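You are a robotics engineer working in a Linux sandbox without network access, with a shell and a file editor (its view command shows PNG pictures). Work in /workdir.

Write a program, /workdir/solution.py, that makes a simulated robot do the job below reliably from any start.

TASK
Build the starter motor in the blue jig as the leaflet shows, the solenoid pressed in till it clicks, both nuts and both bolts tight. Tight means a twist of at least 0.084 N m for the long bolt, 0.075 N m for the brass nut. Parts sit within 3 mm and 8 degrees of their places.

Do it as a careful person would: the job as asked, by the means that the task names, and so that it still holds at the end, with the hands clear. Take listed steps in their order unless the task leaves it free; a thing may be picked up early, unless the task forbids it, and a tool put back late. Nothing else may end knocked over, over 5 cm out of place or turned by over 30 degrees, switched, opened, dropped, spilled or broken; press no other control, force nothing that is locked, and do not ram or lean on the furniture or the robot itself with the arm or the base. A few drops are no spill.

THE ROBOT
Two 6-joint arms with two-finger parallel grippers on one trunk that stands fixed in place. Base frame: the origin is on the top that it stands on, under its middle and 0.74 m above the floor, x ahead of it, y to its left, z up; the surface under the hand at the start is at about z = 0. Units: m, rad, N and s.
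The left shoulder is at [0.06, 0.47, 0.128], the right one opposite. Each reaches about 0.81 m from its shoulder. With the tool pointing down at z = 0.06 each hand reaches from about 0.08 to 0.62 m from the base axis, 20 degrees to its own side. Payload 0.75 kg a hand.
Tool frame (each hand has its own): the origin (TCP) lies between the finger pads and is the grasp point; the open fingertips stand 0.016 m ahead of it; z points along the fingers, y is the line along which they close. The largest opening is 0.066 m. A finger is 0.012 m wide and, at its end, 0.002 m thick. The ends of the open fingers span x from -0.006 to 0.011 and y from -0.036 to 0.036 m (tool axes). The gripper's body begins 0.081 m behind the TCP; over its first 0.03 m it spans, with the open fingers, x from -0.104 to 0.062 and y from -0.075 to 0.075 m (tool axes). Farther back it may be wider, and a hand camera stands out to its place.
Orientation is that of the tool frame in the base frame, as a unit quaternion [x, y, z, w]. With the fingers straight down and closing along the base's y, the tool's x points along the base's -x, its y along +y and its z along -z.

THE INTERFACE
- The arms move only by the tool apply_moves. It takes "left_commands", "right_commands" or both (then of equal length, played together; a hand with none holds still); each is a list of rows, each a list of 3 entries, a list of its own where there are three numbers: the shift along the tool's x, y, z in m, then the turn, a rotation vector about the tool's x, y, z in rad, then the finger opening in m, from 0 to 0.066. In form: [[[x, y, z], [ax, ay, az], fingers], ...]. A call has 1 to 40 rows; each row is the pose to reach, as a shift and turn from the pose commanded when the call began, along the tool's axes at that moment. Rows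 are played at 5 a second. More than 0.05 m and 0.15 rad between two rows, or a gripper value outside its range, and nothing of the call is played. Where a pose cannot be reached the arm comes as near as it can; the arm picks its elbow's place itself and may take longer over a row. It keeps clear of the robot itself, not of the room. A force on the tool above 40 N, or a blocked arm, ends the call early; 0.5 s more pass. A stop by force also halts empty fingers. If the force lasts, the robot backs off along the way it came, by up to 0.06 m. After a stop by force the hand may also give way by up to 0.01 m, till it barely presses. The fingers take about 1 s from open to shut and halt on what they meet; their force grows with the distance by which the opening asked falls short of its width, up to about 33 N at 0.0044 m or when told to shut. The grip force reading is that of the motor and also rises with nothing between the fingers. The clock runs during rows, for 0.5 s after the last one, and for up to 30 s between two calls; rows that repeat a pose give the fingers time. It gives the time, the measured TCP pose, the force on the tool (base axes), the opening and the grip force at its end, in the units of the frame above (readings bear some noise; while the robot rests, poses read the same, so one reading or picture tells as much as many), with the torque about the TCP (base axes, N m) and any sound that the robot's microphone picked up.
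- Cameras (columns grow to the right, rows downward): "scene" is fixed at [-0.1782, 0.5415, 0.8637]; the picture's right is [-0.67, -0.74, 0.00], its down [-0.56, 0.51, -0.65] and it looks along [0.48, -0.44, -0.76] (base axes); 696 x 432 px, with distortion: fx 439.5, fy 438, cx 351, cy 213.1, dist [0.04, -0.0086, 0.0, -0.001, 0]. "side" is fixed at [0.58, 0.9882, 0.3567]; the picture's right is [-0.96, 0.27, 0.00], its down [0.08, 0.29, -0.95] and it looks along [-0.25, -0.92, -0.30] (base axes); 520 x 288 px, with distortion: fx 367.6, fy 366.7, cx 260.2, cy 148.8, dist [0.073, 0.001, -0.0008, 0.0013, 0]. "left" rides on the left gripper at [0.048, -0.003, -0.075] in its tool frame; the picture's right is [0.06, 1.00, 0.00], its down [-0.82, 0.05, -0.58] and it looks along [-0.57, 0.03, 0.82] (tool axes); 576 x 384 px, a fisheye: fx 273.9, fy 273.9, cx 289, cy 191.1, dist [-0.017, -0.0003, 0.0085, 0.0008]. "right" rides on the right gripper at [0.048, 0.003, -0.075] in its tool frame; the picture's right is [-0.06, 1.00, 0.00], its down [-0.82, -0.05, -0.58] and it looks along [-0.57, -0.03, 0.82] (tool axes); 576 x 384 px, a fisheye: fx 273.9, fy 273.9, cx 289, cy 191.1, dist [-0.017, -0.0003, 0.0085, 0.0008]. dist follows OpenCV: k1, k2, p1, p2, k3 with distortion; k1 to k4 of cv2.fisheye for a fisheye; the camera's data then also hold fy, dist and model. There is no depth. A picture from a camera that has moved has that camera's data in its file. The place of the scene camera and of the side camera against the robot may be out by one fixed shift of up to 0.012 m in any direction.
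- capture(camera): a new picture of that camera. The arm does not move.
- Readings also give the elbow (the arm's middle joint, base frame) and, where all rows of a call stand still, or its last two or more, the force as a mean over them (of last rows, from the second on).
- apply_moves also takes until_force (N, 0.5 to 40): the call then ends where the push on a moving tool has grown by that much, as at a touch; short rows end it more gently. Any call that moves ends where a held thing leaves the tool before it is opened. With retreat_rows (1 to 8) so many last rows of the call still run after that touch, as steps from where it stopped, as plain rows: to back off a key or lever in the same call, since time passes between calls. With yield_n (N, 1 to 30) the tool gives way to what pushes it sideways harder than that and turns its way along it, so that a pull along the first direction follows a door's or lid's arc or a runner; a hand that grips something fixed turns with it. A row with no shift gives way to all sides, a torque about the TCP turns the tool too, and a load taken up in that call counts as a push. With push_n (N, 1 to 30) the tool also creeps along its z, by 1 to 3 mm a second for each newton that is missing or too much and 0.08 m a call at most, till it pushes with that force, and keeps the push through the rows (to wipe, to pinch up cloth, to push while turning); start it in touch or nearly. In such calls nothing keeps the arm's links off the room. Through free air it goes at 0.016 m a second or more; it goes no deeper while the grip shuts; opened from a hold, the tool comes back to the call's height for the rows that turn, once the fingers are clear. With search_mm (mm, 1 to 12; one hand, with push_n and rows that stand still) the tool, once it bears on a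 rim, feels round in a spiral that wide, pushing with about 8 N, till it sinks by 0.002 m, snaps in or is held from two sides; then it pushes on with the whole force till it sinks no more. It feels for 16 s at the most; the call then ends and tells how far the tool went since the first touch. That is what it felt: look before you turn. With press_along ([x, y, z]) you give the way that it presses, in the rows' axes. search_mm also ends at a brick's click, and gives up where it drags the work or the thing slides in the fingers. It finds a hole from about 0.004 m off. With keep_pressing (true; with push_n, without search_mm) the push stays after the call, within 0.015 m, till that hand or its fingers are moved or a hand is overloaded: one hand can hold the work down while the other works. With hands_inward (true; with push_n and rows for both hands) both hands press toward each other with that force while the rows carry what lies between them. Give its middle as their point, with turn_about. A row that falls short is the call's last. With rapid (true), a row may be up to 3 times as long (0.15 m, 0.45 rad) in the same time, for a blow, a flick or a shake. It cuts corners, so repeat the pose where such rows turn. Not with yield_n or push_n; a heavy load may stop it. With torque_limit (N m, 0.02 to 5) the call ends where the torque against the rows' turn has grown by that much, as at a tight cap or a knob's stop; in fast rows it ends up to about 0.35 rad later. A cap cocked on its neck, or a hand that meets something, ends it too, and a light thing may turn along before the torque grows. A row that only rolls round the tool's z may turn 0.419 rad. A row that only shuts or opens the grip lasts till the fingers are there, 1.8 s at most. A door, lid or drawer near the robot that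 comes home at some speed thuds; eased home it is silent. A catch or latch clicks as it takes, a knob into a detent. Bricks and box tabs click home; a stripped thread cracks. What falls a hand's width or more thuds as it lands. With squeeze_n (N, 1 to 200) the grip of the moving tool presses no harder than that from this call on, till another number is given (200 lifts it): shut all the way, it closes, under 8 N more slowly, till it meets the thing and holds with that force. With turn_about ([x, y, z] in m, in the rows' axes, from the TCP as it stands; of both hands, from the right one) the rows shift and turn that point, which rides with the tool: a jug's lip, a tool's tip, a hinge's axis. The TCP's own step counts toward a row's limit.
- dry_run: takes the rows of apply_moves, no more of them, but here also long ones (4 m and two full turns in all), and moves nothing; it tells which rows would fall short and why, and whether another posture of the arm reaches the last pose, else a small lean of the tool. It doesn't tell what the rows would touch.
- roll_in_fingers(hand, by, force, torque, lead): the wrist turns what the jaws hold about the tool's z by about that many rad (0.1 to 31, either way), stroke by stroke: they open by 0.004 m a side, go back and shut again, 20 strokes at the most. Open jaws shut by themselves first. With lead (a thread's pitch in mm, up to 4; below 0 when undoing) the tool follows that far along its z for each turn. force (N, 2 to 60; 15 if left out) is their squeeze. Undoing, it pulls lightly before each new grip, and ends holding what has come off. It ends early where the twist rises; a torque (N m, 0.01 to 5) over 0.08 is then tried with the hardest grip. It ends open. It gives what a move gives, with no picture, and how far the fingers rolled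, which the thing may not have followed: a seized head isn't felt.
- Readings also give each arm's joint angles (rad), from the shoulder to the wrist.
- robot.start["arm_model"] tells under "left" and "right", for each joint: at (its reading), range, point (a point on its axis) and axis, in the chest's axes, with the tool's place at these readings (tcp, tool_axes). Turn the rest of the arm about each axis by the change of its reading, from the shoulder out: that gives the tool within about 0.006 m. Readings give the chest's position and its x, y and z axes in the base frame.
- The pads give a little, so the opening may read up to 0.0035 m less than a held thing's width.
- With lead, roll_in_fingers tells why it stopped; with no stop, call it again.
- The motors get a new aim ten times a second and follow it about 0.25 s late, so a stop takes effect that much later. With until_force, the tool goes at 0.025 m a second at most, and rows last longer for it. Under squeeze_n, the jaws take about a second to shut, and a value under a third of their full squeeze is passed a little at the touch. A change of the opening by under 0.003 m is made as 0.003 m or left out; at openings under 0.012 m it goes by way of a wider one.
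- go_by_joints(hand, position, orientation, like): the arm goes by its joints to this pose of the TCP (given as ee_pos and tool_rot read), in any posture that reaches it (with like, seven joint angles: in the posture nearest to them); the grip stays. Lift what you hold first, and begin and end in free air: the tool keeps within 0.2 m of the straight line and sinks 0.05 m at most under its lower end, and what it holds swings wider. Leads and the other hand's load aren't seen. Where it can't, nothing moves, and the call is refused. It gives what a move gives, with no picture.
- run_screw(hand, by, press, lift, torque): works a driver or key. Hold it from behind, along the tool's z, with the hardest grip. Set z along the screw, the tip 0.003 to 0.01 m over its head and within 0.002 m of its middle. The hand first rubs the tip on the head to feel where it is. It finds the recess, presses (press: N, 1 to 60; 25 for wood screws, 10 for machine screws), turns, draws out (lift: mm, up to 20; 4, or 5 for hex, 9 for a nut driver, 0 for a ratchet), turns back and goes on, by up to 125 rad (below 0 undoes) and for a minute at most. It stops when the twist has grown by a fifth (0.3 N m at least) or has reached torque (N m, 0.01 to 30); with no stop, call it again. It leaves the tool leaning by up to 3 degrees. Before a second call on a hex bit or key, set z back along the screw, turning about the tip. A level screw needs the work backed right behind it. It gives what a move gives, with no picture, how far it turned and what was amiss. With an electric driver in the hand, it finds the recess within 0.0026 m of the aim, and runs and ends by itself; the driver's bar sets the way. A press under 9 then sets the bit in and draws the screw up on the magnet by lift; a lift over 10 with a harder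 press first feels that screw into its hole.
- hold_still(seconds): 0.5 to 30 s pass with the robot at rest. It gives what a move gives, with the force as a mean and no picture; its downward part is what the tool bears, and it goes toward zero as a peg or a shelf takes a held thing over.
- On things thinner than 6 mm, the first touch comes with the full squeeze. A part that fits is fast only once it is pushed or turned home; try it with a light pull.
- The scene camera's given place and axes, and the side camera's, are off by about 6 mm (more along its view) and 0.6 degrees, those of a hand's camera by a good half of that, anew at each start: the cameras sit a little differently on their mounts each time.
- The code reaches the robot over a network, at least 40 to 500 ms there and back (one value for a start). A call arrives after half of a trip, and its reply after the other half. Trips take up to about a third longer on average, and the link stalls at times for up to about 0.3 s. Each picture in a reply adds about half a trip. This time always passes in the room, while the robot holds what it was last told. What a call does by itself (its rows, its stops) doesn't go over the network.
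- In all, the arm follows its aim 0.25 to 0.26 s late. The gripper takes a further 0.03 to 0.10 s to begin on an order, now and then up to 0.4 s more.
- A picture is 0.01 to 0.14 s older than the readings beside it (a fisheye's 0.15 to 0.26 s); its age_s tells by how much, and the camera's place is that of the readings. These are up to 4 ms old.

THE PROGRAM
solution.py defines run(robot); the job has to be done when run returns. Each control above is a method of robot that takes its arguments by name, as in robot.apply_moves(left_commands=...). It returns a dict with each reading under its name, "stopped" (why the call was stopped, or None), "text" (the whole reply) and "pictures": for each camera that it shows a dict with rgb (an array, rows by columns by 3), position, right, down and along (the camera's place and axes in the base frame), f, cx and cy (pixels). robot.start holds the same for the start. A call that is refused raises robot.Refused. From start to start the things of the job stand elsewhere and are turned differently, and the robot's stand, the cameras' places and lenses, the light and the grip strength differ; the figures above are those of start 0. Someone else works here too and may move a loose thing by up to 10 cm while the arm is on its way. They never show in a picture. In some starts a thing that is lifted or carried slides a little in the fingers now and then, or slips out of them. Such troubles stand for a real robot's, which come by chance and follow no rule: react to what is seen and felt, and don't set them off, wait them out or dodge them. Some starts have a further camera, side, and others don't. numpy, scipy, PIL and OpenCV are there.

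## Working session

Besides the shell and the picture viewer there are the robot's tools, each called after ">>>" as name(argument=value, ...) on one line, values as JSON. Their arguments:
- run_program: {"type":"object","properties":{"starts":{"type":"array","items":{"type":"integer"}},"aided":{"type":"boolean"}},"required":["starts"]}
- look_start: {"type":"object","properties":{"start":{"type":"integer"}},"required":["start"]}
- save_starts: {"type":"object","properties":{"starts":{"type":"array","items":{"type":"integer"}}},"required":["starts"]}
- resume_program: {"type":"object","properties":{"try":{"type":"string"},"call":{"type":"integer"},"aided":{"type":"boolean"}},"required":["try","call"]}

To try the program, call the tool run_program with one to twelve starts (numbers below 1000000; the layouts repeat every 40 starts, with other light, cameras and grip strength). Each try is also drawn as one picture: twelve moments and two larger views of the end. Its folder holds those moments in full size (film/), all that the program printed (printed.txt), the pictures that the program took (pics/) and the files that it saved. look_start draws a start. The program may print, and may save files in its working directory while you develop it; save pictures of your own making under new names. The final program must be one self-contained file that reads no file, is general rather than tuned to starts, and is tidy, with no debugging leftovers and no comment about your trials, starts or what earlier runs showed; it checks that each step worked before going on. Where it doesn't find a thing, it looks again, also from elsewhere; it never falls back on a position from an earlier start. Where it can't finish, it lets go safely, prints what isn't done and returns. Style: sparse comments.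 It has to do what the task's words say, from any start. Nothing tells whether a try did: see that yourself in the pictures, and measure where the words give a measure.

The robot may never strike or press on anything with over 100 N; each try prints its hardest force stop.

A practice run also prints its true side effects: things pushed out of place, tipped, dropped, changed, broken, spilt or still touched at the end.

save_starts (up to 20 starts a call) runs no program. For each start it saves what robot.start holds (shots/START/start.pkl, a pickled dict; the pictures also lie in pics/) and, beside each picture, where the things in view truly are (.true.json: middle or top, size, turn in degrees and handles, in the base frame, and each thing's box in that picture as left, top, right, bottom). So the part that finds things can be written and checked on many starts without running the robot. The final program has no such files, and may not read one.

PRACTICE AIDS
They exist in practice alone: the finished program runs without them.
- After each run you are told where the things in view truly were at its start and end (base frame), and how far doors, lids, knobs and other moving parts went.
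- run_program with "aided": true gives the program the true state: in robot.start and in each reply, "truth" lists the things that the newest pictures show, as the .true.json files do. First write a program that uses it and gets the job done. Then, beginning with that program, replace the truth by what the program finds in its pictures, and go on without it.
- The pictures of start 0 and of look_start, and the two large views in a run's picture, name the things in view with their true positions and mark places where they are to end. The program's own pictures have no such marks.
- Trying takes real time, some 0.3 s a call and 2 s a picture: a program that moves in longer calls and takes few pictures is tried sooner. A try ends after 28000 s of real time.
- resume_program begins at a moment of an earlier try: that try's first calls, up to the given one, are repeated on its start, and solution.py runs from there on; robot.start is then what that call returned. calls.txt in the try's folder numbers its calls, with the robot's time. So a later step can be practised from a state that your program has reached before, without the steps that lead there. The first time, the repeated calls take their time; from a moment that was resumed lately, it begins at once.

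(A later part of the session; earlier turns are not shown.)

```bash
cd /workdir; cat src/e_arm.py src/f_room.py
```

```text
# ---------------------------------------------------------------- arms

ELBOW, FOREARM, HAND = np.array([0.0596, 0, 0.3]), 0.3, 0.1997
JOINT_AXES = (2, 1, 1, 2, 1, 2)
JOINT_LOW = np.array([-2.9, -1.5, 0.45, -2.3, 0.25, -2.98])
JOINT_HIGH = np.array([2.9, 1.18, 2.9, 2.3, 2.14, 2.98])
STIFFNESS = np.array([43, 200, 210, 10, 37, 10.0])
PLAY = np.array([1.8, 9, 5.8, 2, 3.6, 1.5]) * MM
DOWN = np.diag([-1.0, 1, -1, 1])
OPEN = 0.066


class Trouble(Exception):
    """A step didn't go as planned."""


def spin(axis, angles):
    T = np.tile(np.eye(4), np.shape(angles) + (1, 1))
    a, b = (axis + 1) % 3, (axis + 2) % 3
    T[..., a, a] = T[..., b, b] = np.cos(angles)
    T[..., b, a] = np.sin(angles)
    T[..., a, b] = -T[..., b, a]
    return T


def links(base, q):
    """The frame after each joint; the last is the tool's."""
    frames, T = [], base
    for j, axis in enumerate(JOINT_AXES):
        T = T @ pose({2: ELBOW, 3: FOREARM * EZ, 5: HAND * EZ}.get(j, 0)) @ spin(axis, q[..., j])
        frames.append(T)
    return frames


def joints_for(T):
    """Joint angles for tool poses in the shoulder's frame; a pose out of reach gives a straight elbow."""
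    x, y, z = np.moveaxis(T[..., :3, 3] - HAND * T[..., :3, 2], -1, 0)
    upper, bend, span = norm(ELBOW), np.arctan2(ELBOW[0], ELBOW[2]), np.sqrt(x * x + y * y + z * z)
    a = np.arccos(np.clip((upper ** 2 + span ** 2 - FOREARM ** 2) / (2 * upper * span), -1, 1))
    b = np.arccos(np.clip((span ** 2 - upper ** 2 - FOREARM ** 2) / (2 * upper * FOREARM), -1, 1))
    waist, shoulder, elbow = np.arctan2(y, x), np.arctan2(np.hypot(x, y), z) - a - bend, b + bend
    M = spin(1, -shoulder - elbow) @ spin(2, -waist) @ T
    return np.stack([waist, shoulder, elbow, np.arctan2(M[..., 1, 2], M[..., 0, 2]),
                     np.arccos(np.clip(M[..., 2, 2], -1, 1)), np.arctan2(M[..., 2, 1], -M[..., 2, 0])], -1)


def slack(q):
    """How far joint angles are from their nearest limit."""
    return np.minimum(q - JOINT_LOW, JOINT_HIGH - q).min(-1)


def moment(q, load):
    """The torque that the arm's own weight and a load put on the shoulder."""
    shoulder, forearm = q[..., 1], q[..., 1] + q[..., 2]
    elbow = ELBOW[0] * np.cos(shoulder) + ELBOW[2] * np.sin(shoulder)
    wrist = elbow + FOREARM * np.sin(forearm)
    hand = np.sin(forearm) * np.cos(q[..., 4]) + np.cos(forearm) * np.cos(q[..., 3]) * np.sin(q[..., 4])
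    return 8 * elbow + 8.2 * wrist + (3.8 + load) * (wrist + HAND * hand)


def jacobian(frames):
    """Twist of the tool, in its own frame, per turn of each joint."""
    back = inv(frames[-1])
    return np.array([adjoint(back @ T)[:, 3 + axis] for T, axis in zip(frames, JOINT_AXES)]).T


def steps_between(poses):
    moves = np.linalg.norm(np.diff(poses[:, :3, 3], axis=0), axis=1)
    cosines = (np.einsum('nij,nij->n', poses[1:, :3, :3], poses[:-1, :3, :3]) - 1) / 2
    return moves, np.arccos(np.clip(cosines, -1, 1))


class Arm:
    """One arm. Poses are true ones: the readings, corrected by what the cameras have shown."""

    def __init__(self, robot, name, sounds):
        self.robot, self.name, self.side, self.sounds = robot, name, 1 if name == 'left' else -1, sounds
        self.shoulder = pose(np.add(robot.start['chest position'], (0.06, 0.47 * self.side, 0)))
        self.base = self.fitted = self.shoulder
        self.zero, self.tip = np.zeros(6), np.eye(4)
        self.read(robot.start)
        self.aim, self.aimed, self.opening = self.reading, self.q, OPEN
        self.mount = inv(self.reading) @ Picture(robot.start['pictures'][name]).given
        self.sag, self.play, self.doubt = np.array([0, -9, -7, 0, -3, 0]) * MM, PLAY.copy(), 3.0
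        self.adrift, self.sighted, self.pressing, self.ease = True, None, False, 9.2
        self.held, self.grip, self.width, self.held_gap, self.load = None, None, 0.0, 0.0, 0.0

    def read(self, reply):
        def get(key):
            return np.array(reply[f'{self.name}_{key}'], float)

        self.reading = pose(get('ee_pos'), Rotation.from_quat(get('tool_rot')).as_matrix())
        q = get('joint angles')[[0, 1, 3, 4, 5, 6]] * np.where(np.array(JOINT_AXES) == 2, -self.side, 1)
        frames = links(self.shoulder, q)
        self.q = q + np.linalg.pinv(jacobian(frames)[:3], 0.05) @ (inv(frames[-1]) @ self.reading)[:3, 3]
        self.gap, self.force, self.torque = float(get('finger_gap')), get('wrist_force'), get('torque')
        self.squeeze = float(get('grip_force'))

    def frames(self, q):
        frames = links(self.base, q + self.zero)
        return frames[:-1] + [frames[-1] @ self.tip]

    @property
    def tool(self):
        return self.frames(self.q)[-1]

    def solve(self, T):
        return joints_for(inv(self.base) @ T @ inv(self.tip)) - self.zero

    def correct(self, tool):
        """Takes this as the tool's true pose, for moves nearby."""
        self.base, self.sighted = twist(untwist(tool @ inv(self.tool) @ self.base)), self.q

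    def forget(self):
        self.base, self.sighted = self.fitted, None

    def hold(self, thing, grip, width, weight):
        self.held, self.grip, self.width, self.held_gap = thing, grip, width, self.gap
        self.load, self.doubt = weight, self.doubt + 1
        thing.tries, thing.misses = 0, []

    def release(self):
        thing = self.held
        thing.T = self.part
        self.held, self.load = None, 0.0
        return thing

    @property
    def part(self):
        """The pose of the held part."""
        return self.tool @ self.grip

    @property
    def foot(self):
        return self.part[:3, 3]

    def line(self, T, step=0.012):
        """Joint angles along the straight line from the tool to T."""
        start = self.tool
        move = untwist(inv(start) @ T)
        n = int(max(norm(move[:3]) / step, norm(move[3:]) / (step * 8))) + 1
        path = self.solve(np.array([start @ twist(move * (i + 1) / n) for i in range(n)]))
        if slack(path).min() < -0.06 or np.abs(np.diff(np.r_[[self.q], path], axis=0)).max() > 0.6:
            raise Trouble(f"the {self.name} arm can't reach along that line")
        return path

    def give(self, q, force, ahead=0.0):
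        """How far the joints' aims must lead for the tool to exert this force, so far ahead of its origin."""
        frames = self.frames(q)
        frames[-1] = frames[-1] @ shift(z=ahead)
        return jacobian(frames)[:3].T @ (force @ frames[-1][:3, :3]) / STIFFNESS

    def _paced(self, path, speed):
        """One set of joint angles per row, at this speed, slowing toward the end."""
        path = np.r_[[self.q], path]
        fine = np.concatenate([np.linspace(a, b, int(np.abs(b - a).max() / 0.02) + 1, endpoint=False)
                               for a, b in zip(path, path[1:])] + [path[-1:]])
        moves, turns = steps_between(links(self.shoulder, fine)[-1])
        rows = np.r_[0, np.cumsum(np.max([moves / (0.2 * speed), turns / min(0.135, 3 * speed),
                                          np.abs(np.diff(fine, axis=0)).max(1) / min(0.2, 0.04 + 0.75 * speed)], 0) + 1e-9)]
        marks = np.linspace(0, rows[-1], int(rows[-1]) + 2)
        if rows[-1] > 0.5:
            marks = np.r_[marks[:-1], marks[-1] - marks[1] * np.array([0.45, 0.12, 0])]
        return np.array([np.interp(marks, rows, column) for column in fine.T]).T

    def follow(self, path, speed=0.2, free=True):
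        """Plays a joint path, leading each joint by its friction; in free air, learns from how it ends."""
        points = self._paced(np.array(path), speed)
        ways, way = [], np.zeros(6)
        for i, step in enumerate(np.diff(points, axis=0)):
            ahead = points[min(i + 6, len(points) - 1)] - points[i]
            way = np.where((np.abs(ahead) > 0.0004) & (ahead * step > 0), np.sign(step), way)
            ways.append(way)
        borne = np.linspace(self.give(points[0], self.load * EZ), self.give(points[-1], self.load * EZ), len(ways))
        idle = np.clip((self.aimed - self.q - self.sag - borne[0]) / self.play, -0.6, 0.6)
        ways = np.array(ways)
        aims = points[1:] + self.sag + borne + self.play * np.where(ways == 0, idle, ways)
        whole = self._send(aims)
        self.doubt += 0.03 + min(1.0, 2 * np.abs(points[-1] - points[0]).max() ** 2)
        if whole and free:
            way = way * (np.abs(points[-1] - points[max(0, len(points) - 7)]) > 0.0004)
            surprise = np.clip(self.aimed - self.q - self.sag - borne[-1] - self.play * way, -0.03, 0.03) * (way != 0)
            gain = self.doubt / (self.doubt + 1)
            self.sag, self.doubt = self.sag + gain * surprise, gain
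            far = np.abs(points[-1] - points[0]) > 0.008
            self.play = np.clip(self.play + 0.06 * (1 - gain) * surprise * way * far, 0.6 * PLAY, 1.5 * PLAY)
        return whole

    def _send(self, aims, **limits):
        aims = np.r_[[self.aimed], aims]
        moves, turns = steps_between(links(self.shoulder, aims)[-1])
        parts = np.maximum(moves / 0.046, turns / 0.14).astype(int) + 1
        aims = np.concatenate([np.linspace(a, b, n + 1)[1:] for a, b, n in zip(aims, aims[1:], parts)])
        for batch in np.array_split(aims, -(-len(aims) // 40)):
            poses = links(self.shoulder, batch)[-1]
            rows = [[xi[:3].tolist(), xi[3:].tolist(), self.opening] for xi in map(untwist, inv(self.aim) @ poses)]
            reply = self.call('apply_moves', **{f'{self.name}_commands': rows}, **limits)
            self.aim, self.aimed = poses[-1], batch[-1]
            if reply['stopped'] or 'short' in reply['text']:
                self.lose_aim()
                return False
        return True

    def call(self, control, **arguments):
        try:
            reply = getattr(self.robot, control)(**arguments)
        except self.robot.Refused as refusal:
            raise Trouble(f'a move was refused: {refusal}') from None
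        self.read(reply)
        self.sounds += re.findall(r'\b(snap|click|pop)\b', reply['text'])
        if self.held and (self.gap < max(self.held_gap - 0.004, 0.0008) or 'left the tool' in reply['text']):
            thing = self.release()
            thing.lost = True
            self.lose_aim()
            raise Trouble(f'the {thing.name} slipped out of the fingers')
        return reply

    def lose_aim(self, aimed=None):
        """After a stop the motors keep their lead, but their aims are known only roughly."""
        self.aimed = self.q + self.sag + self.give(self.q, self.load * EZ) if aimed is None else aimed
        self.aim, self.adrift, self.doubt = links(self.shoulder, self.aimed)[-1], True, self.doubt + 1

    def find_aim(self):
        """In free air, makes the robot's commanded pose a known one again."""
        if self.adrift:
            self.aimed = np.clip(self.aimed, JOINT_LOW, JOINT_HIGH)
            aim = links(self.shoulder, self.aimed)[-1]
            self.call('go_by_joints', hand=self.name, position=aim[:3, 3].tolist(),
                      orientation=Rotation.from_matrix(aim[:3, :3]).as_quat().tolist(),
                      like=np.insert(self.aimed * np.where(np.array(JOINT_AXES) == 2, -self.side, 1), 2, 0).tolist())
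            self.aim, self.adrift = aim, False

    def go(self, T, speed=0.1, within=None, free=True):
        """Moves the tool straight to T and corrects it to come within that distance, unless something is in its way."""
        sag, whole, last = self.sag, self.follow(self.line(T), speed, free), np.inf
        for _ in range(5 if within else 0):
            miss = norm(untwist(inv(self.tool) @ T) * [1, 1, 1, 0.04, 0.04, 0.04])
            if miss < within or not whole:
                break
            if miss > max(0.005, 0.85 * last):
                self.sag = sag
                return False
            whole, last = self.follow(self.line(T), 0.03), miss
        return whole

    def hover(self, T, within=0.0007):
        """Brings the held part to a pose nearby."""
        lever = 0.09 if self.held.name == 'bolt' else 0.04
        for _ in range(4):
            if norm(untwist(inv(T) @ self.part) * [1, 1, 0.5, lever, lever, 0.02]) > within:
                self.go(T @ inv(self.grip), 0.03)

    def press(self, q, force):
        """Makes the fingertips, which rest on something in this posture, bear straight down with this force."""
        aim = np.clip(q + self.sag - self.give(q, force * EZ, 0.016), JOINT_LOW, JOINT_HIGH)
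        self._send(np.linspace(self.aimed, aim, 7)[[1, 2, 3, 4, 5, 6, 6, 6]])
        self.pressing = force > 0

    def roll(self, to, step, limit):
        """Turns the last joint alone to this angle, or till the torque has grown by the limit; tells why it stopped early."""
        angles = np.linspace(0, to - self.aimed[5], int(abs(to - self.aimed[5]) / step) + 2)[1:41].tolist()
        rows = [[[0, 0, 0], [0, 0, angle], self.opening] for angle in angles]
        stopped = self.call('apply_moves', **{f'{self.name}_commands': rows}, torque_limit=limit)['stopped'] or ''
        self.aim, self.aimed = self.aim @ rz(angles[-1]), self.aimed + angles[-1] * np.eye(6)[5]
        if stopped:
            self.lose_aim(np.r_[self.aimed[:5], self.q[5]])
            if 'torque' not in stopped and 'left the tool' not in stopped:
                raise Trouble(f'the {self.name} wrist was stopped')
        return stopped

    def relax(self, opening, **limits):
        """Moves the fingers while the joints' aims go to where friction holds the arm best."""
        self.opening = min(opening, OPEN)
        self._send((self.q + self.sag)[None], **limits)

    def set_fingers(self, opening, **limits):
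        self.opening = min(opening, OPEN)
        self._send(self.aimed[None], **limits)

    def picture(self):
        return Picture(self.robot.capture(camera=self.name)['pictures'][self.name])


# ---------------------------------------------------------------- the room and routes through it

POSTS = np.array([(0, 0, 0.03, 0.065), *[(-0.17 * z, 0, z, 0.045) for z in np.arange(0.09, 0.7, 0.05)],
                  *[(0.06, y, z, r) for y in (-0.47, 0.47) for z, r in ((-0.13, 0.175), (0.05, 0.085), (0.11, 0.08))]])
HAND_BALLS = np.array([(0, 0, -0.01, 0.04), (0, 0.03, -0.05, 0.04), (0, -0.03, -0.05, 0.04), (0, 0.05, -0.095, 0.04),
                       (0, -0.05, -0.095, 0.04), (0.04, 0, -0.085, 0.035), (-0.065, 0, -0.125, 0.06),
                       (0, 0, -0.14, 0.05), (0, 0, -0.2, 0.055)])
UPPER_ARM = np.array([(0, 0, 0.19), (0, 0, 0.25), (0, 0, 0.3)])
LOWER_ARM = np.array([(0, 0, z) for z in np.linspace(0, 0.3, 7)])
LINK_RADIUS = 0.06
PAD, PAD_HALF, TIP = 0.0014, 0.007, 0.0178


class Thing:
    def __init__(self, name, T, lost=False):
        self.name, self.shape, self.T, self.lost = name, shape_of(name), T, lost
        self.seated = self.covered = self.examined = False
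        self.tries, self.misses = 0, []

    @property
    def middle(self):
        return apply(self.T, self.shape.middle)


def thinned(points, size):
    return points[np.unique(np.floor(points / size), axis=0, return_index=True)[1]]


@functools.cache
def finger_points():
    shape = shape_of('fingerp')
    points = np.r_[shape.points, shape.skin]
    tip = points[:, 2] > -0.008
    pad = list(itertools.product(np.linspace(PAD - PAD_HALF, PAD + PAD_HALF, 5), (0, 0.003), TIP - np.arange(3) * 0.0035))
    return np.r_[pad, thinned(points[tip], 0.0035), thinned(points[~tip], 0.009)]


def hand_points(gap):
    """Points on the hand in the tool's axes, each with the room that it needs."""
    finger, palm = finger_points() + gap / 2 * EY, shape_of('palm').skin
    return np.r_[finger, finger * [1, -1, 1], palm], np.r_[np.zeros(2 * len(finger)), np.full(len(palm), 0.006)]


def link_points(frames):
    return np.concatenate([apply(frames[1], UPPER_ARM), apply(frames[2], LOWER_ARM)], -2)


class Room:
    """Both arms and all that is known to stand around them."""

    def __init__(self, robot):
        self.robot, self.things, self.sounds = robot, [], []
        self.arms = [Arm(robot, name, self.sounds) for name in ('left', 'right')]
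        self.floor, self.wall = 0.155, np.array([1, 0, 0, 0.68])
        self.posts, self.errors, self.rng = POSTS, np.zeros(42), np.random.default_rng(0)

    @property
    def latched(self):
        """Whether a catch was heard to take, and not to pop out since."""
        return bool(self.sounds) and self.sounds[-1] != 'pop'

    @property
    def holder(self):
        return next((arm for arm in self.arms if arm.held), None)

    def other(self, arm):
        return self.arms[arm is self.arms[0]]

    def named(self, name):
        return [t for t in self.things if t.name == name]

    def scene(self):
        return Picture(self.robot.capture(camera='scene')['pictures']['scene'])

    def learn(self, views):
        """Fits the joints' zeros, both ends of each arm and the trunk's place to the true tool poses of these views."""
        prior = np.repeat([0.012, 0.035, 0.003, 0.003, 0.003, 0.004] * 2, 3)
        prior = np.r_[prior, 0.02, 0.02, 0.001, 0.001, 0.001, 0.05] ** -2
        for arm in self.arms:
            arm.forget()
        for _ in range(3):
            H, b = np.diag(prior), -prior * self.errors
            for view in views:
                arm, A = view.arm, np.zeros((6, 42))
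                frames, first = arm.frames(view.q), 18 * self.arms.index(arm)
                back = inv(frames[-1])
                A[:, first:first + 18] = np.c_[jacobian(frames), adjoint(back @ arm.base), np.eye(6)]
                A[:, 36:], miss = adjoint(back), untwist(back @ view.tool.T)
                weight = np.linalg.inv(view.tool.spread + np.diag([0.0007] * 3 + [0.003] * 3) ** 2)
                weight /= max(1, miss @ weight @ miss / 30) ** 0.5
                H, b = H + A.T @ weight @ A, b + A.T @ weight @ miss
            self.errors += np.linalg.solve(H, b)
            trunk = twist(self.errors[36:])
            for arm, x in zip(self.arms, self.errors[:36].reshape(2, 18)):
                arm.base = arm.fitted = trunk @ arm.shoulder @ twist(x[6:12])
                arm.zero, arm.tip = x[:6].copy(), twist(x[12:])
        self.posts = np.c_[apply(trunk, POSTS[:, :3]), POSTS[:, 3]]

    def balls(self, arm, q):
        """The arm at q, with what it holds, as rows of x, y, z and radius."""
        frames = arm.frames(q)
        joints = link_points(frames)
        balls = [np.c_[joints, np.full(len(joints), LINK_RADIUS)],
                 np.c_[apply(frames[-1], HAND_BALLS[:, :3]), HAND_BALLS[:, 3]]]
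        if arm.held:
            balls.append([[*apply(frames[-1] @ arm.grip, arm.held.shape.middle), arm.held.shape.radius]])
        return np.concatenate(balls)

    def clearance(self, arm, q, gap, most=0.02, skip=(), balls=None, load=True):
        """The free room around the arm in each of the postures q, up to most."""
        frames = arm.frames(np.atleast_2d(q))
        points, radii = hand_points(gap)
        if arm.held and load:
            skin = apply(arm.grip, thinned(arm.held.shape.skin, 0.008))
            points, radii = np.r_[points, skin], np.r_[radii, np.zeros(len(skin))]
        points = np.concatenate([apply(frames[-1], points), link_points(frames)], 1).astype('f4')
        radii = np.r_[radii, np.full(points.shape[1] - len(radii), LINK_RADIUS)].astype('f4')
        free = np.minimum(np.minimum(points[..., 2] - self.floor, self.wall[3] - points @ self.wall[:3]) - radii, most).min(1)
        other = self.other(arm)
        balls = np.r_[self.posts, self.balls(other, other.q) if balls is None else balls]
        coarse = np.concatenate([apply(frames[-1], HAND_BALLS[:, :3]), link_points(frames)], 1)
        sizes = np.r_[HAND_BALLS[:, 3], np.full(coarse.shape[1] - len(HAND_BALLS), LINK_RADIUS)]
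        near = np.linalg.norm(coarse[:, :, None] - balls[:, :3], axis=-1) - sizes[:, None] - balls[:, 3]
        for ball in np.flatnonzero(near.min((0, 1)) < most + 0.1):
            k = np.flatnonzero(near[..., ball].min(1) < most + 0.1)
            away = np.linalg.norm(points[k] - balls[ball, :3].astype('f4'), axis=-1) - radii - balls[ball, 3]
            free[k] = np.minimum(free[k], away.min(1))
        low, high = points.min(1) - LINK_RADIUS - most, points.max(1) + LINK_RADIUS + most
        for thing in self.things:
            shape, middle = thing.shape, thing.middle
            k = np.flatnonzero(((middle + shape.radius > low) & (middle - shape.radius < high)).all(1) & (free > -0.004))
            if thing is arm.held or thing in skip or thing.covered or thing.lost or not len(k):
                continue
            local = apply(inv(thing.T).astype('f4'), points[k])
            rough = np.maximum(shape.low.astype('f4') - local, local - shape.high.astype('f4')).max(-1) - radii
            i, j = np.nonzero(rough < free[k, None])
            if len(i):
                np.minimum.at(free, k[i], shape.distance(local[i, j], most + radii[j].max()) - radii[j])
        return free

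    def lift(self, thing):
        """How far a thing has to rise to come out of whatever it stands in."""
        near = [t for t in self.things if t is not thing and not t.lost and norm(t.middle - thing.middle) < 0.2]
        skin = apply(thing.T, thinned(thing.shape.skin, 0.004))
        for rise in np.arange(0.02, 0.14, 0.005):
            if all(t.shape.distance(apply(inv(t.T), skin + rise * EZ), 0.005).min() > 0.004 for t in near):
                break
        return rise + 0.01

    def route(self, arm, goal, level, margin=0.02):
        """A joint path to the goal that keeps clear of everything; if level, the tool keeps its slant."""
        gap, ends = max(arm.gap, arm.opening) if not arm.held else arm.gap, np.array([arm.q, goal])
        tight = self.clearance(arm, ends, gap, margin)
        tools = arm.frames(ends)[-1]

        def levelled(q):
            if not level:
                return q
            T = arm.frames(q)[-1]
            up = T[:, :3, :3] @ tools[1, 2, :3]
            righting = Rotation.from_rotvec(unit(np.cross(up, EZ)) * np.arccos(np.clip(up[:, 2:], -1, 1)))
            T[:, :3, :3] = righting.as_matrix() @ T[:, :3, :3]
            return np.clip(arm.solve(T), JOINT_LOW + 0.02, JOINT_HIGH - 0.02)

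        def passes(q):
            T = arm.frames(q)[-1]
            away = np.linalg.norm(T[:, None, :3, 3] - tools[:, :3, 3], axis=-1)
            need = np.minimum((np.minimum(0.7 * tight, tight - 0.002) + 0.2 * away).min(1), margin - 1e-4)
            return (self.clearance(arm, q, gap, margin) >= need) & ((T[:, 2, :3] @ tools[1, 2, :3] > 0.99) | (not level))

        def leg(a, b):
            """The postures from a to b, or None if that way isn't free."""
            q = levelled(np.linspace(a, b, int(np.abs((b - a) * [1, 1, 1, 0.5, 0.5, 0.3]).max() / 0.03) + 2))
            smooth = np.abs(np.diff(np.r_[[a], q, [b]], axis=0)).max() < 0.4
            return q if smooth and (len(q) < 8 or passes(q[2::4]).all()) and passes(q).all() else None

        nodes, known = ends, {(0, 1): leg(*ends)}
        if known[0, 1] is not None:
            return np.r_[known[0, 1], [goal]]
        for spread in (0.3, 0.6, 1.0, 1.0):
            share = np.clip(self.rng.uniform(-0.3, 1.3, (60, 1)), 0, 1)
            fresh = ends[0] + share * (ends[1] - ends[0]) + self.rng.normal(0, spread, (60, 6)) * [0.3, 0.3, 0.4, 0.3, 0.4, 0.3]
            fresh[:, 1] -= spread * self.rng.uniform(0, 0.7, 60)
            exits = [arm.solve(shift(z=up) @ T @ shift(z=-back)) for T in tools
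                     for up, back in ((0, 0.06 * spread), (0.1 * spread, 0.1 * spread), (0.15 * spread, 0))]
            fresh = levelled(np.clip(np.r_[fresh, exits], JOINT_LOW + 0.05, JOINT_HIGH - 0.05))
            nodes = np.r_[nodes, fresh[passes(fresh)]]
            cost = np.linalg.norm((nodes[:, None] - nodes) * [1, 1, 1, 0.5, 0.5, 0.3], axis=-1) ** 1.1 + 0.05
            for _ in range(60):
                for (i, j), way in known.items():
                    cost[i, j] = cost[j, i] = 0 if way is None else cost[i, j]
                before = dijkstra(cost, indices=0, return_predecessors=True)[1]
                if before[1] < 0:
                    break
                path = [1]
                while path[0]:
                    path.insert(0, before[path[0]])
                for pair in zip(path, path[1:]):
                    if pair not in known:
                        known[pair] = leg(*nodes[list(pair)])
                    if known[pair] is None:
                        break
                else:
                    return np.concatenate([known[pair] for pair in zip(path, path[1:])] + [[goal]])
        if level:
            return self.route(arm, goal, False, margin)
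        raise Trouble(f'no free way for the {arm.name} arm')

    def travel(self, arm, goal, first=True):
        """Takes the arm to a posture, once more and slowly if it is stopped; if it comes first, the other one makes way."""
        other, speed = self.other(arm), 0.22 / (1 + arm.load / 8)
        for stops, pace in enumerate((speed, speed / 3, speed / 3, None)):
            if np.abs(goal - arm.q).max() < (0.08 if stops else 0.01):
                return
            if arm.adrift and self.clearance(arm, arm.q, arm.gap, 0.01)[0] > 0.008:
                with contextlib.suppress(Trouble):
                    arm.find_aim()
            if not pace or stops == 2 and not self.draw_in(arm):
                raise Trouble(f'the {arm.name} arm was stopped on its way')
            level = bool(arm.held) and arm.tool[2, :3] @ arm.frames(goal)[-1][2, :3] > 0.985
            try:
                path = self.route(arm, goal, level)
            except Trouble:
                if not first or other.pressing:
                    raise
                self.park(other, False)
                path = self.route(arm, goal, level)
            if all(arm.follow(piece, pace) for piece in np.array_split(path, 2 if arm.held and len(path) > 12 else 1)):
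                return

    def draw_in(self, arm):
        """Helps a shoulder that is too weak for its reach: the wrist bends in first. Tells whether the arm then rose."""
        strain = moment(arm.q, arm.load)
        for elbow in (0.1, 0.25, 0.45) if strain > 9 else ():
            bent = np.clip(arm.q + (0, 0, -elbow, 0, 0.9, 0), JOINT_LOW + 0.03, JOINT_HIGH - 0.03)
            path = np.r_[np.linspace(arm.q, bent, 12)[1:], np.linspace(bent, bent - (0, 0.35, 0, 0, 0, 0), 8)[1:]]
            if self.clearance(arm, path, arm.gap, 0.005).min() > 0.003:
                arm.ease = min(arm.ease, strain - 2)
                log('draw in', strain, elbow)
                return arm.follow(path, 0.07)
        return False

    def visit(self, arm, postures, balls=None):
        """Brings the open hand to the first of these postures that has room; tells whether it could."""
        batches = np.array_split(postures, len(postures) // 25 + 1)
        free = (q[self.clearance(arm, q, OPEN, 0.03, balls=balls) > 0.025] for q in batches if len(q))
        for q in itertools.islice((q[0] for q in free if len(q)), 4):
            with contextlib.suppress(Trouble):
                self.travel(arm, q, balls is None)
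                return True
        return False

    def rise(self, arm):
        """Lifts a low hand straight up or back, where it has room for that."""
        for T in (shift(z=0.1) @ arm.tool, shift(z=0.05) @ arm.tool @ shift(z=-0.05), arm.tool @ shift(z=-0.06)):
            with contextlib.suppress(Trouble):
                if arm.tool[2, 3] > 0.18 or self.clearance(arm, arm.line(T)[1:], arm.gap, 0.005).min() > 0.002 and arm.go(T):
                    return

    def park(self, arm, first=True):
        self.travel(arm, np.array([-0.2 * arm.side, -0.45, 1.9, 0, 1.3, 0]), first)

    def make_way(self, arm, postures):
        """Parks the other arm if it stands near any of these postures."""
        other = self.other(arm)
        theirs, mine = self.balls(other, other.q), np.concatenate([self.balls(arm, q) for q in postures])
        apart = np.linalg.norm(mine[:, None, :3] - theirs[:, :3], axis=-1) - mine[:, 3:] - theirs[:, 3]
        if apart.min() < 0.03 and not other.pressing:
            self.park(other, False)
```

```bash
cd /workdir; cat src/i_skills.py
```

```text
# ---------------------------------------------------------------- handling parts

class Fitter:
    def __init__(self, room):
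        self.room = room

    def study(self, views, subjects=None, socket=None):
        """Fits the hands, the motor's play on the jig, the subjects' guesses and the part that is to be entered."""
        room, subjects, jig = self.room, subjects or {}, self.room.named('jig')[0]
        built = [t for t in room.things if t.seated and t not in subjects]
        motor = Guess(np.eye(4), (0.0005, 0.0005, 0.0001), (0.001, 0.001, 0.005), jig.middle)
        own = {t: Guess(t.T, (0.0004, 0.0004, 0.0002), (0.004, 0.004, 0.05)) for t in built if t is socket and t.name != 'nose'}
        chains = {t: [motor, own.get(t, t.T)] for t in built if not t.covered} | subjects
        sights = sights_of(room, views, [jig, *chains], chains)
        for view in views:
            hunt([s for s in sights if s.view is view and s.thing not in subjects], view.tool)
        guesses = [*own.values(), *(chain[-1] for chain in subjects.values())]
        for guess in [*own.values(), *(link for chain in subjects.values() for link in chain * len(chain))]:
            hunt(sights, guess)
        fit(sights, [motor, *guesses, *(view.tool for view in views)], (2.5, 2, 1.5, 1, 0.7))
        for t in built:
            t.T = motor.T @ (own[t].T if t in own else t.T)
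        log('  study', *[f'{v.arm.name[0]}{tw(v.tool.prior @ inv(v.tool.prior) @ twist(v.tool.moved()))[:3]} {agreement([s for s in sights if s.thing not in subjects], None, v):.2f}' for v in views], 'motor', (apply(motor.T, jig.middle) - jig.middle)[:2] / MM, *[tw(twist(g.moved()))[[0, 1, 5]] for g in own.values()])
        for view in views:
            if view.q is view.arm.q:
                view.arm.correct(view.tool.T)
        return sights

    def watch(self, arm, target, postures, way, anew=False):
        """Brings the other hand's camera to where it sees the target, looking along this way or against it."""
        room, watcher = self.room, self.room.other(arm)
        q, frames = viewpoints(watcher, target, [0.15, 0.18, 0.21, 0.26], [15, 30, 45, 60], 0.15)
        balls = np.concatenate([room.balls(arm, posture) for posture in postures])
        score = (3 if anew else 1.5) * np.abs(frames[:, :3, 2] @ unit(way * [1, 1, 0])) - np.abs(frames[:, 2, 2] + 0.5)
        score += np.minimum(slack(q) / 0.2, 1) - 8 * np.linalg.norm(frames[:, :3, 3] - target, axis=1)
        score += 0.4 * (not anew) * (np.abs(q - watcher.q).max(1) < 0.25) - 0.1 * np.abs(q - watcher.q).max(1)
        for aside in (-0.004, 0, 0.004):
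            eyes, hidden = frames[:, :3, 3], np.zeros(len(q), bool)
            spots = target + aside * unit(np.cross(frames[:, :3, 2], EZ)) + 0.008 * unit(eyes - target)
            for thing in room.things:
                if thing.seated and not thing.covered:
                    hidden |= thing.shape.hides(apply(inv(thing.T), spots), apply(inv(thing.T), eyes))
            score -= (1 if aside else 3) * hidden
        if watcher.opening < OPEN:
            watcher.set_fingers(OPEN)
        if not room.visit(watcher, q[np.argsort(-score)], balls):
            room.make_way(arm, postures)

    def locate(self, arm, thing, doubt):
        """Fits a loose thing in the hand's camera; tells how far it is from where it was thought to be."""
        view, twirl = View(arm), 0.3 if thing.name in THREADS else 0.04 + 15 * doubt
        guess = Guess(thing.T, (doubt, doubt, 0.001), (0.02, 0.02, twirl), thing.shape.middle)
        sights = sights_of(self.room, [view], [thing], {thing: [guess]})
        hunt(sights, guess)
        fit(sights, [guess, view.tool], (3, 2, 1.5, 1, 0.7))
        log('locate', thing.name, (apply(guess.T, thing.shape.middle) - thing.middle) / MM, tw(guess.T @ inv(thing.T))[3:], 'tool', tw(inv(arm.tool) @ view.tool.T), agreement(sights))
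        if agreement(sights) < 0.33:
            thing.lost = True
            raise Trouble(f"the {thing.name} isn't where it was")
        spun = guess.moved()[5] * (thing.name in THREADS)
        thing.T = guess.T @ rz(wrap(spun, np.pi / 3) - spun)
        arm.correct(view.tool.T)
        return untwist(inv(guess.prior) @ thing.T)

    def take(self, arm, thing, grasp, width, height, spare):
        room, grasp = self.room, inv(thing.T) @ shift(z=height) @ thing.T @ grasp
        arm.forget()
        before = arm.solve(thing.T @ grasp @ shift(z=-BACK))
        room.make_way(arm, [before, arm.solve(thing.T @ grasp)])
        arm.set_fingers(width + spare)
        room.travel(arm, before)
        turned = norm(self.locate(arm, thing, 0.005)[3:]) > 0.2
        if turned and not has_room(room, arm, thing.T @ grasp, width, [(0, spare, 0)]):
            raise Trouble(f'the {thing.name} is turned otherwise than it seemed')
        arm.go(thing.T @ grasp @ shift(z=-0.028), 0.08, 0.0015)
        self.locate(arm, thing, 0.0015)
        rise = shift(z=room.lift(thing))
        if slack(arm.solve(np.array([np.eye(4), rise]) @ thing.T @ grasp)).min() < -0.04:
            raise Trouble(f"the {thing.name} can't be reached that way")
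        for height in (0, 0.0015, 0.003):
            goal = shift(z=height) @ thing.T @ grasp
            arm.go(goal, 0.04, 0.001)
            miss = (inv(goal) @ arm.tool)[:3, 3]
            log('at grasp', tw(inv(thing.T @ grasp) @ arm.tool), arm.force)
            if norm(miss) > 0.004 or miss[2] < -0.003:
                break
            for opening in (width + 0.003, width - 0.001):
                if 0.012 < opening < arm.opening - 0.003:
                    arm.set_fingers(opening)
            arm.set_fingers(0)
            log('gap', arm.gap / MM, width / MM, arm.squeeze, tw(inv(thing.T @ grasp) @ arm.tool))
            if arm.gap < width + 0.004:
                break
            arm.set_fingers(width + spare)
        if arm.opening or abs(arm.gap - width) > 0.004 or arm.gap < 0.0008:
            arm.set_fingers(width + spare)
            self.back_off(arm)
            thing.examined = False
            raise Trouble(f'the fingers missed the {thing.name}')
        grasp = grasp @ twist(untwist(inv(thing.T @ grasp) @ arm.tool) * [1, 0, 1, 0, 1, 0])
        if thing.name in THREADS and arm.gap < THREADS[thing.name].flats + 0.0006:
            grasp = rz(-wrap(heading(grasp[:3, 1]) - np.pi / 2, np.pi / 3)) @ grasp
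        arm.hold(thing, inv(grasp), width, PARTS[thing.name].weight)
        arm.go(rise @ arm.tool, 0.06)
        self.look_held(arm)

    def fit_grip(self, arm, view, grip, place, angle):
        """Fits the held part in one view, within these spreads; gives its agreement there and the grip."""
        guess = Guess(grip, place, angle, apply(inv(grip), (PAD, 0, 0.01)))
        sights = sights_of(self.room, [view], [arm.held], {arm.held: [view.tool if view.arm is arm else arm.tool, guess]})
        for _ in range(1 + (np.max(place) > 0.003)):
            hunt(sights, guess)
        fit(sights, [guess], (2.5, 2, 1.5, 1, 0.7))
        return agreement(sights), guess.T

    def follow_slide(self, own, *others):
        """Takes up a new grip where the views plainly show that the part has slid; gives the best fit near the grip."""
        arm, swing = own.arm, 0.015 + 0.012 * own.arm.load
        near, grip = self.fit_grip(arm, own, arm.grip, (0.0015, 0.0006, 0.0015), (0.01, swing, 0.03))
        far, slid = self.fit_grip(arm, own, arm.grip, (0.006, 0.0006, 0.006), (0.01, min(4 * swing, 0.25), 0.12))
        gain = far - near
        for view in others * (gain > 0.06):
            gain += self.fit_grip(arm, view, slid, 0.002, 0.015)[0] - self.fit_grip(arm, view, grip, 0.002, 0.015)[0]
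        log('held', arm.held.name, tw(inv(arm.grip) @ grip), near, far, gain, tw(inv(arm.grip) @ slid) if far > near + 0.03 else '')
        if gain > (0.2 if arm.held.shape.rough else 0.12):
            arm.grip = grip = slid
        return grip

    def look_held(self, arm):
        arm.grip = self.follow_slide(View(arm))

    def look_across(self, arm):
        """A view of the held part's foot from the other hand, at right angles to its last one."""
        watcher = self.room.other(arm)
        self.watch(arm, arm.foot, [arm.q], np.cross((watcher.tool @ watcher.mount)[:3, 2], EZ), True)
        return View(watcher)

    def look_over(self, arm, seat, around=False):
        """Fits the held part against the work, from two sides or, if asked or if those don't do, from three."""
        views, thing = [View(arm), View(self.room.other(arm))], arm.held
        self.follow_slide(*views)
        while True:
            if around:
                views.append(self.look_across(arm))
            grip = Guess(arm.grip, 0.001, 0.03, apply(inv(arm.grip), (PAD, 0, 0.01)))
            sights = self.study(views, {thing: [views[0].tool, grip]}, seat.socket)
            log('over', thing.name, tw(inv(arm.grip) @ grip.T), *[agreement(sights, thing, v) for v in views], dev_true(self.room, thing, arm.tool @ grip.T))
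            if thing.shape.rough:
                # The depth of a small part is poorly seen from its own hand.
                was, now = (apply(T, thing.shape.middle) for T in (arm.grip, grip.T))
                ray = unit(now - arm.mount[:3, 3])
                step = (now - was) @ ray
                grip.T = pose(ray * (np.clip(step / 2, -0.0008, 0.0008) - step)) @ grip.T
            arm.grip = grip.T
            if around or np.linalg.eigvalsh(views[0].tool.spread[:3, :3])[-1] < 0.0015 ** 2:
                return
            around = True

    def look_through(self, arm, seat, around):
        """Fits a bolt that hangs through the cover: the head by its edges, the foot by the thread's shine."""
        views, bolt, middle = [View(arm), View(self.room.other(arm))], arm.held, shape_of('head').middle
        if around:
            views.append(self.look_across(arm))
        grip = Guess(np.eye(4), (0.0003, 0.0003, 0.001), 0.008, middle)
        grip.T = grip.prior = shift(y=-apply(arm.grip, middle)[1]) @ arm.grip
        bolt.shape = shape_of('head')
        sights = self.study(views, {bolt: [views[0].tool, grip]}, seat.socket)
        slid = Guess(grip.T, (0.004, 0.0003, 0.004), 0.003, middle)
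        afresh = sights_of(self.room, views, [bolt], {bolt: [views[0].tool, slid]})
        hunt(afresh, slid)
        fit(afresh, [slid], (2, 1.5, 1, 0.7))
        log('  head', agreement(sights, bolt), agreement(afresh), tw(inv(grip.T) @ slid.T)[:3])
        bolt.shape, arm.grip = shape_of('bolt'), slid.T if agreement(afresh) > agreement(sights, bolt) + 0.08 else grip.T
        for _ in range(2):
            ear = apply(inv(arm.part), seat.ear)[:2]
            log('  ear', ear / MM)
            arm.grip = arm.grip @ shift(*ear * (1 - 0.0017 / max(norm(ear), 0.0017)))
            rows = np.array([thread_offset(view, arm.part, seat.on.T[:3, 3]) for view in views[1:]])
            x, y = np.linalg.solve(rows[:, :2].T @ rows[:, :2] + 0.03 * np.eye(2), rows[:, 2] @ rows[:, :2])
            arm.grip = arm.grip @ pose(middle) @ turn(np.array([y, -x, 0]) / 0.12) @ pose(-middle)
        log('over', bolt.name, tw(inv(grip.prior) @ arm.grip), *[agreement(sights, bolt, v) for v in views], dev_true(self.room, bolt, arm.part), 'head', apply(arm.grip, middle) / MM)

    def lower(self, arm, path, height):
        """Lowers the held part along a path in light steps, pressing at its end; tells how far above the height it stays."""
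        floor, stride = path(height)[2, 3], 0.009
        while True:
            left = arm.foot[2] - floor
            goal = max(0, left - left / np.ceil(max(left, 0.001) / stride))
            arm.go(path(height + goal) @ inv(arm.grip), 0.04, free=False)
            log('  lower', goal / MM, (arm.part - path(height + goal))[:3, 3] / MM, arm.force, arm.gap / MM)
            caught, stride = arm.foot[2] - floor > goal + 0.0035, 0.012
            if caught or goal < 1e-4:
                break
        if height == 0 and goal < 1e-4:
            arm.go(path(-0.005) @ inv(arm.grip), 0.04, free=False)
            log('  pressed', (arm.part - path(0))[:3, 3] / MM, arm.force, arm.gap / MM)
        return arm.foot[2] - floor

    def line_up(self, arm, seat, height, around=False):
        through = seat.name == 'bolt' and height < 0.08
        for _ in range(3):
            (self.look_through if through else self.look_over)(arm, seat, around or seat.name == 'bolt')
            miss, around = untwist(inv(seat.at(height)) @ arm.part), False
            log('  gate', miss[:3] / MM, miss[3:] / DEG)
            arm.hover(seat.at(height))
            if max(norm(miss[:2]) / 0.0025, norm(miss[3:5]) / 0.03) < (0.6 if through and height < 0.02 else 1):
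                break

    def feed(self, arm, seat, height, slop):
        """Lowers the part to this height; where it catches, lifts it a little and tries the likeliest other spot."""
        def path(z):
            return pose(aside[:3]) @ seat.at(z) @ turn(aside[3:])

        rng, aside, probing = self.room.rng, np.zeros(6), seat.name == 'bolt' and not height
        spots = rng.normal(0, 0.0008, (300, 2))
        near = np.exp(-np.linalg.norm(spots[:, None] - spots, axis=-1) ** 2 / 0.0006 ** 2)
        chance, caught = np.ones(len(spots)), np.inf
        for attempt in range(12):
            above = self.lower(arm, path, height - 0.0007 * probing)
            if probing:
                self.look_through(arm, seat, False)
                above = arm.foot[2] - seat.at(0)[2, 3]
                log('  gauge', above / MM)
            if above < slop:
                return
            seat.catches += 1
            if probing and attempt == 5:
                return
            if above < caught - 0.003:
                chance[:], caught = 1, above
            log('  caught', above / MM, aside[:2] / MM)
            chance *= 1 - 0.7 * np.exp(-np.linalg.norm(spots - aside[:2], axis=1) ** 2 / 0.0007 ** 2)
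            clear = height + above + 0.004
            arm.go(path(clear + 0.001) @ inv(arm.grip), 0.03, free=False)
            if attempt % 3 == 0 or seat.name == 'bolt':
                self.line_up(arm, seat, clear, around=attempt > 0)
            if attempt:
                aside = np.r_[spots[(near @ chance).argmax()], 0, rng.normal(0, 0.005, 3) * (not probing)]
                arm.hover(path(clear))
        raise Trouble(f"the {arm.held.name} doesn't go in")

    def insert(self, arm, seat, height, spare):
        postures = [arm.solve(seat.at(z) @ inv(arm.grip)) for z in (height, seat.gates[0])]
        across, watched, planned = arm.frames(postures[0])[-1][:3, 1], seat.gates[0], arm.grip
        watcher, spot = self.room.other(arm), seat.at(watched - 0.004)[:3, 3]
        self.watch(arm, spot, [arm.q, *postures], across)
        post = watcher.q
        self.room.travel(arm, arm.solve(seat.at(watched + HOVER) @ inv(arm.grip)))
        if np.abs(watcher.q - post).max() > 0.1:
            self.watch(arm, spot, [arm.q, *postures], across)
        self.line_up(arm, seat, watched + HOVER / 2)
        for gate, below in zip(seat.gates, [*seat.gates[1:], height]):
            arm.hover(seat.at(gate), 0.002)
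            if gate < watched - 0.05:
                self.watch(arm, seat.at(gate - 0.004)[:3, 3], postures, across)
            self.line_up(arm, seat, gate)
            slid = norm(untwist(arm.grip @ inv(planned)) * [1, 1, 1, 0.04, 0.04, 0.04]) > 0.005
            if slid and not has_room(self.room, arm, seat.at(0) @ inv(arm.grip), arm.width, [(height, spare, 0)]):
                raise Trouble(f'the {seat.name} has slid too far in the fingers')
            self.feed(arm, seat, below, 0.0035 if below > height else seat.slop)
        log('down', tw(inv(seat.at(0)) @ arm.part))
        self.let_go(arm, spare)

    def withdraw(self, arm):
        """Lifts the held part out of whatever it is in."""
        arm.held.T = arm.part
        if (rise := self.room.lift(arm.held)) > LIFT or self.room.clearance(arm, arm.q, arm.gap)[0] < 0.015:
            with contextlib.suppress(Trouble):
                arm.go(shift(z=rise) @ arm.tool, 0.05)

    def set_down(self, arm, plan):
        room, thing = self.room, arm.held
        for _ in range(3):
            goal, (height, spare) = plan.goal_on_bench(arm)
            above = arm.solve(shift(z=LIFT) @ goal @ inv(arm.grip))
            room.make_way(arm, [above, arm.solve(goal @ inv(arm.grip))])
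            room.travel(arm, above)
            self.look_held(arm)
            if np.isfinite(reachable(arm, goal @ inv(arm.grip), 0.01)):
                break
        arm.go(shift(z=0.012) @ goal @ inv(arm.grip), 0.05, 0.002)
        self.lower(arm, lambda z: shift(z=z) @ goal, height)
        self.let_go(arm, spare)
        thing.T = shift(*(thing.T - goal)[:2, 3]) @ goal
        thing.examined = False
        self.locate(arm, thing, 0.003)

    def let_go(self, arm, spare):
        arm.load = 0.0
        arm.go(arm.tool, 0.03, free=False)
        arm.release()
        arm.set_fingers(arm.width + spare)
        self.back_off(arm)

    def back_off(self, arm, far=BACK):
        """Takes the open fingers away, straight back if the arm reaches there."""
        for up, back in ((0, far), (0.025, 0.7 * far), (0.05, 0.01), (0, far / 2), (0.025, 0)):
            with contextlib.suppress(Trouble):
                return arm.go(shift(z=up) @ arm.tool @ shift(z=-back), 0.08)

    def inspect(self, thing, seat):
        """Tells whether a part sits in its seat; where it seems not to, both cameras look again from elsewhere."""
        return self.judge(thing, seat) or self.look_into(thing, seat)

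    def judge(self, thing, seat):
        """Fits the part in its seat, and proud of it or askew; tells whether it sits in its seat."""
        views, fits = [View(arm) for arm in self.room.arms], []
        guess = Guess(seat.at(0), (0.001, 0.001, 0.0012), (0.015, 0.015, 0.04), thing.shape.middle)
        sights = self.study(views, {thing: [guess]})
        seen, thing.T = agreement(sights, thing), guess.T
        for height, lean in [(0.003, 0.05)] + [(0.006, 0.15), (0.015, 0.15), (0.03, 0.15)] * (seen < 0.45):
            higher = Thing(thing.name, seat.at(height))
            thing.lost, sights = True, settle(self.room, views, higher, 0.003, 0.2, lean)
            fits.append((credit(sights), higher.T))
        better, T = max(fits, key=lambda entry: entry[0])
        if better > max(seen + 0.12, 0.4):
            seen, thing.T = better, T
        miss = untwist(inv(seat.at(0)) @ thing.T)
        log('inspect', thing.name, tw(twist(miss)), seen, better)
        askew = norm(miss[3:5]) > 0.09 or PARTS[thing.name].keyed and abs(miss[5]) > 0.1
        aside = min(norm(apply(twist(miss), z * EZ)[:2]) for z in (0, thing.shape.high[2]))
        thing.lost, thing.examined = seen < 0.27, True
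        level = -0.004 < miss[2] < (0.002 if thing.name == 'bolt' else 0.003)
        centred = aside < (0.0015 if thing.shape.rough and seen < 0.45 else 0.003) - min(miss[2], 0)
        thing.seated = level and centred and not askew and not thing.lost
        if thing.seated:
            thing.T = seat.at(0) @ twist(np.r_[np.clip(miss[:3] / 2, -0.001, 0.001), 0, 0, miss[5]])
        return thing.seated

    def look_into(self, thing, seat):
        """Looks from two sides whether a part is in its seat."""
        target = seat.at(0.01)[:3, 3] + thing.shape.middle[2] * EZ
        for arm in self.room.arms:
            view_of(self.room, arm, target, (0.2, 0.25), (45, 60), unit((0, -arm.side, -1.2)))
        last = thing.T
        if not self.judge(thing, seat) and thing.lost:
            thing.T = last
        return thing.seated

    @contextlib.contextmanager
    def touching(self, arm, spot, turns, costs):
        """Rests the shut fingertips on the spot, in the best of these orientations, and takes them away afterwards."""
        ends = apply(turns, [(PAD - PAD_HALF, 0, TIP), (PAD + PAD_HALF, 0, TIP)])
        share = 0.5 + 0.5 * np.tanh((ends[:, 0, 2:] - ends[:, 1, 2:]) / 0.001)
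        tools = turns.copy()
        tools[:, :3, 3] = spot - ends[:, 0] - share * (ends[:, 1] - ends[:, 0])
        arm.forget()
        score = rate(self.room, arm, tools, np.zeros(len(tools)), 0.02, [(0.004, 0, 0)])[0] - costs
        if not np.isfinite(score.max()):
            raise Trouble(f"the {arm.name} hand can't get to where it has to press")
        tool = tools[score.argmax()]
        self.room.make_way(arm, arm.solve(np.array([tool, tool @ shift(z=-BACK)])))
        arm.set_fingers(0.03)
        self.room.travel(arm, arm.solve(tool @ shift(z=-BACK)))
        self.study([View(arm)])
        arm.go(tool @ shift(z=-0.04), 0.06, 0.0015)
        self.study([View(arm)])
        arm.set_fingers(0)
        try:
            arm.go(shift(z=0.003) @ tool, 0.04, 0.0012)
            log('poise', score.max(), tw(inv(tool) @ arm.tool))
            if norm((arm.tool - tool)[:2, 3]) > 0.003:
                raise Trouble(f'the {arm.name} fingers met something on their way')
            arm.go(shift(z=-0.003) @ tool, 0.03, free=False)
            yield arm.q
        finally:
            arm.press(arm.q, 0)
            arm.go(shift(z=0.015) @ tool @ shift(z=-0.04), 0.06, 0.006)

    def click_in(self, solenoid, nose):
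        """One hand holds the nose down by its flange, so that it can't tip while the other presses."""
        (left, right), level = self.room.arms, pose(axes=nose.T[:3, :3])
        slants = [(a, t, r) for a in range(-30, 31, 15) for t in (35, 45, 55) for r in (90, 270)]
        turns = np.array([level @ rz(a * DEG) @ ry(-t * DEG) @ rz(r * DEG) @ DOWN for a, t, r in slants])
        with self.touching(left, apply(nose.T, (-0.0425, 0, 0.0192)), turns, 0) as holding:
            left.press(holding, 12)
            log('  hold', left.force, tw(inv(left.frames(holding)[-1]) @ left.tool))
            slants = [(a, t, r) for t in (0, 10, 20, 30) for a in range(0, 360 if t else 1, 30) for r in range(0, 360, 90)]
            turns = np.array([level @ turn(t * DEG * np.r_[polar(1, a), 0]) @ rz(r * DEG) @ DOWN for a, t, r in slants])
            with self.touching(right, apply(solenoid.T, (-0.003, 0, 0.0758)), turns, np.array(slants)[:, 1] / 50) as pushing:
                for force in (14, 20, 24, 28, 32, 36):
                    if not self.room.latched:
                        right.press(pushing, force)
                        log('  push', force, right.force, (right.tool - right.frames(pushing)[-1]) @ (0, 0, TIP, 1) / MM)
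```

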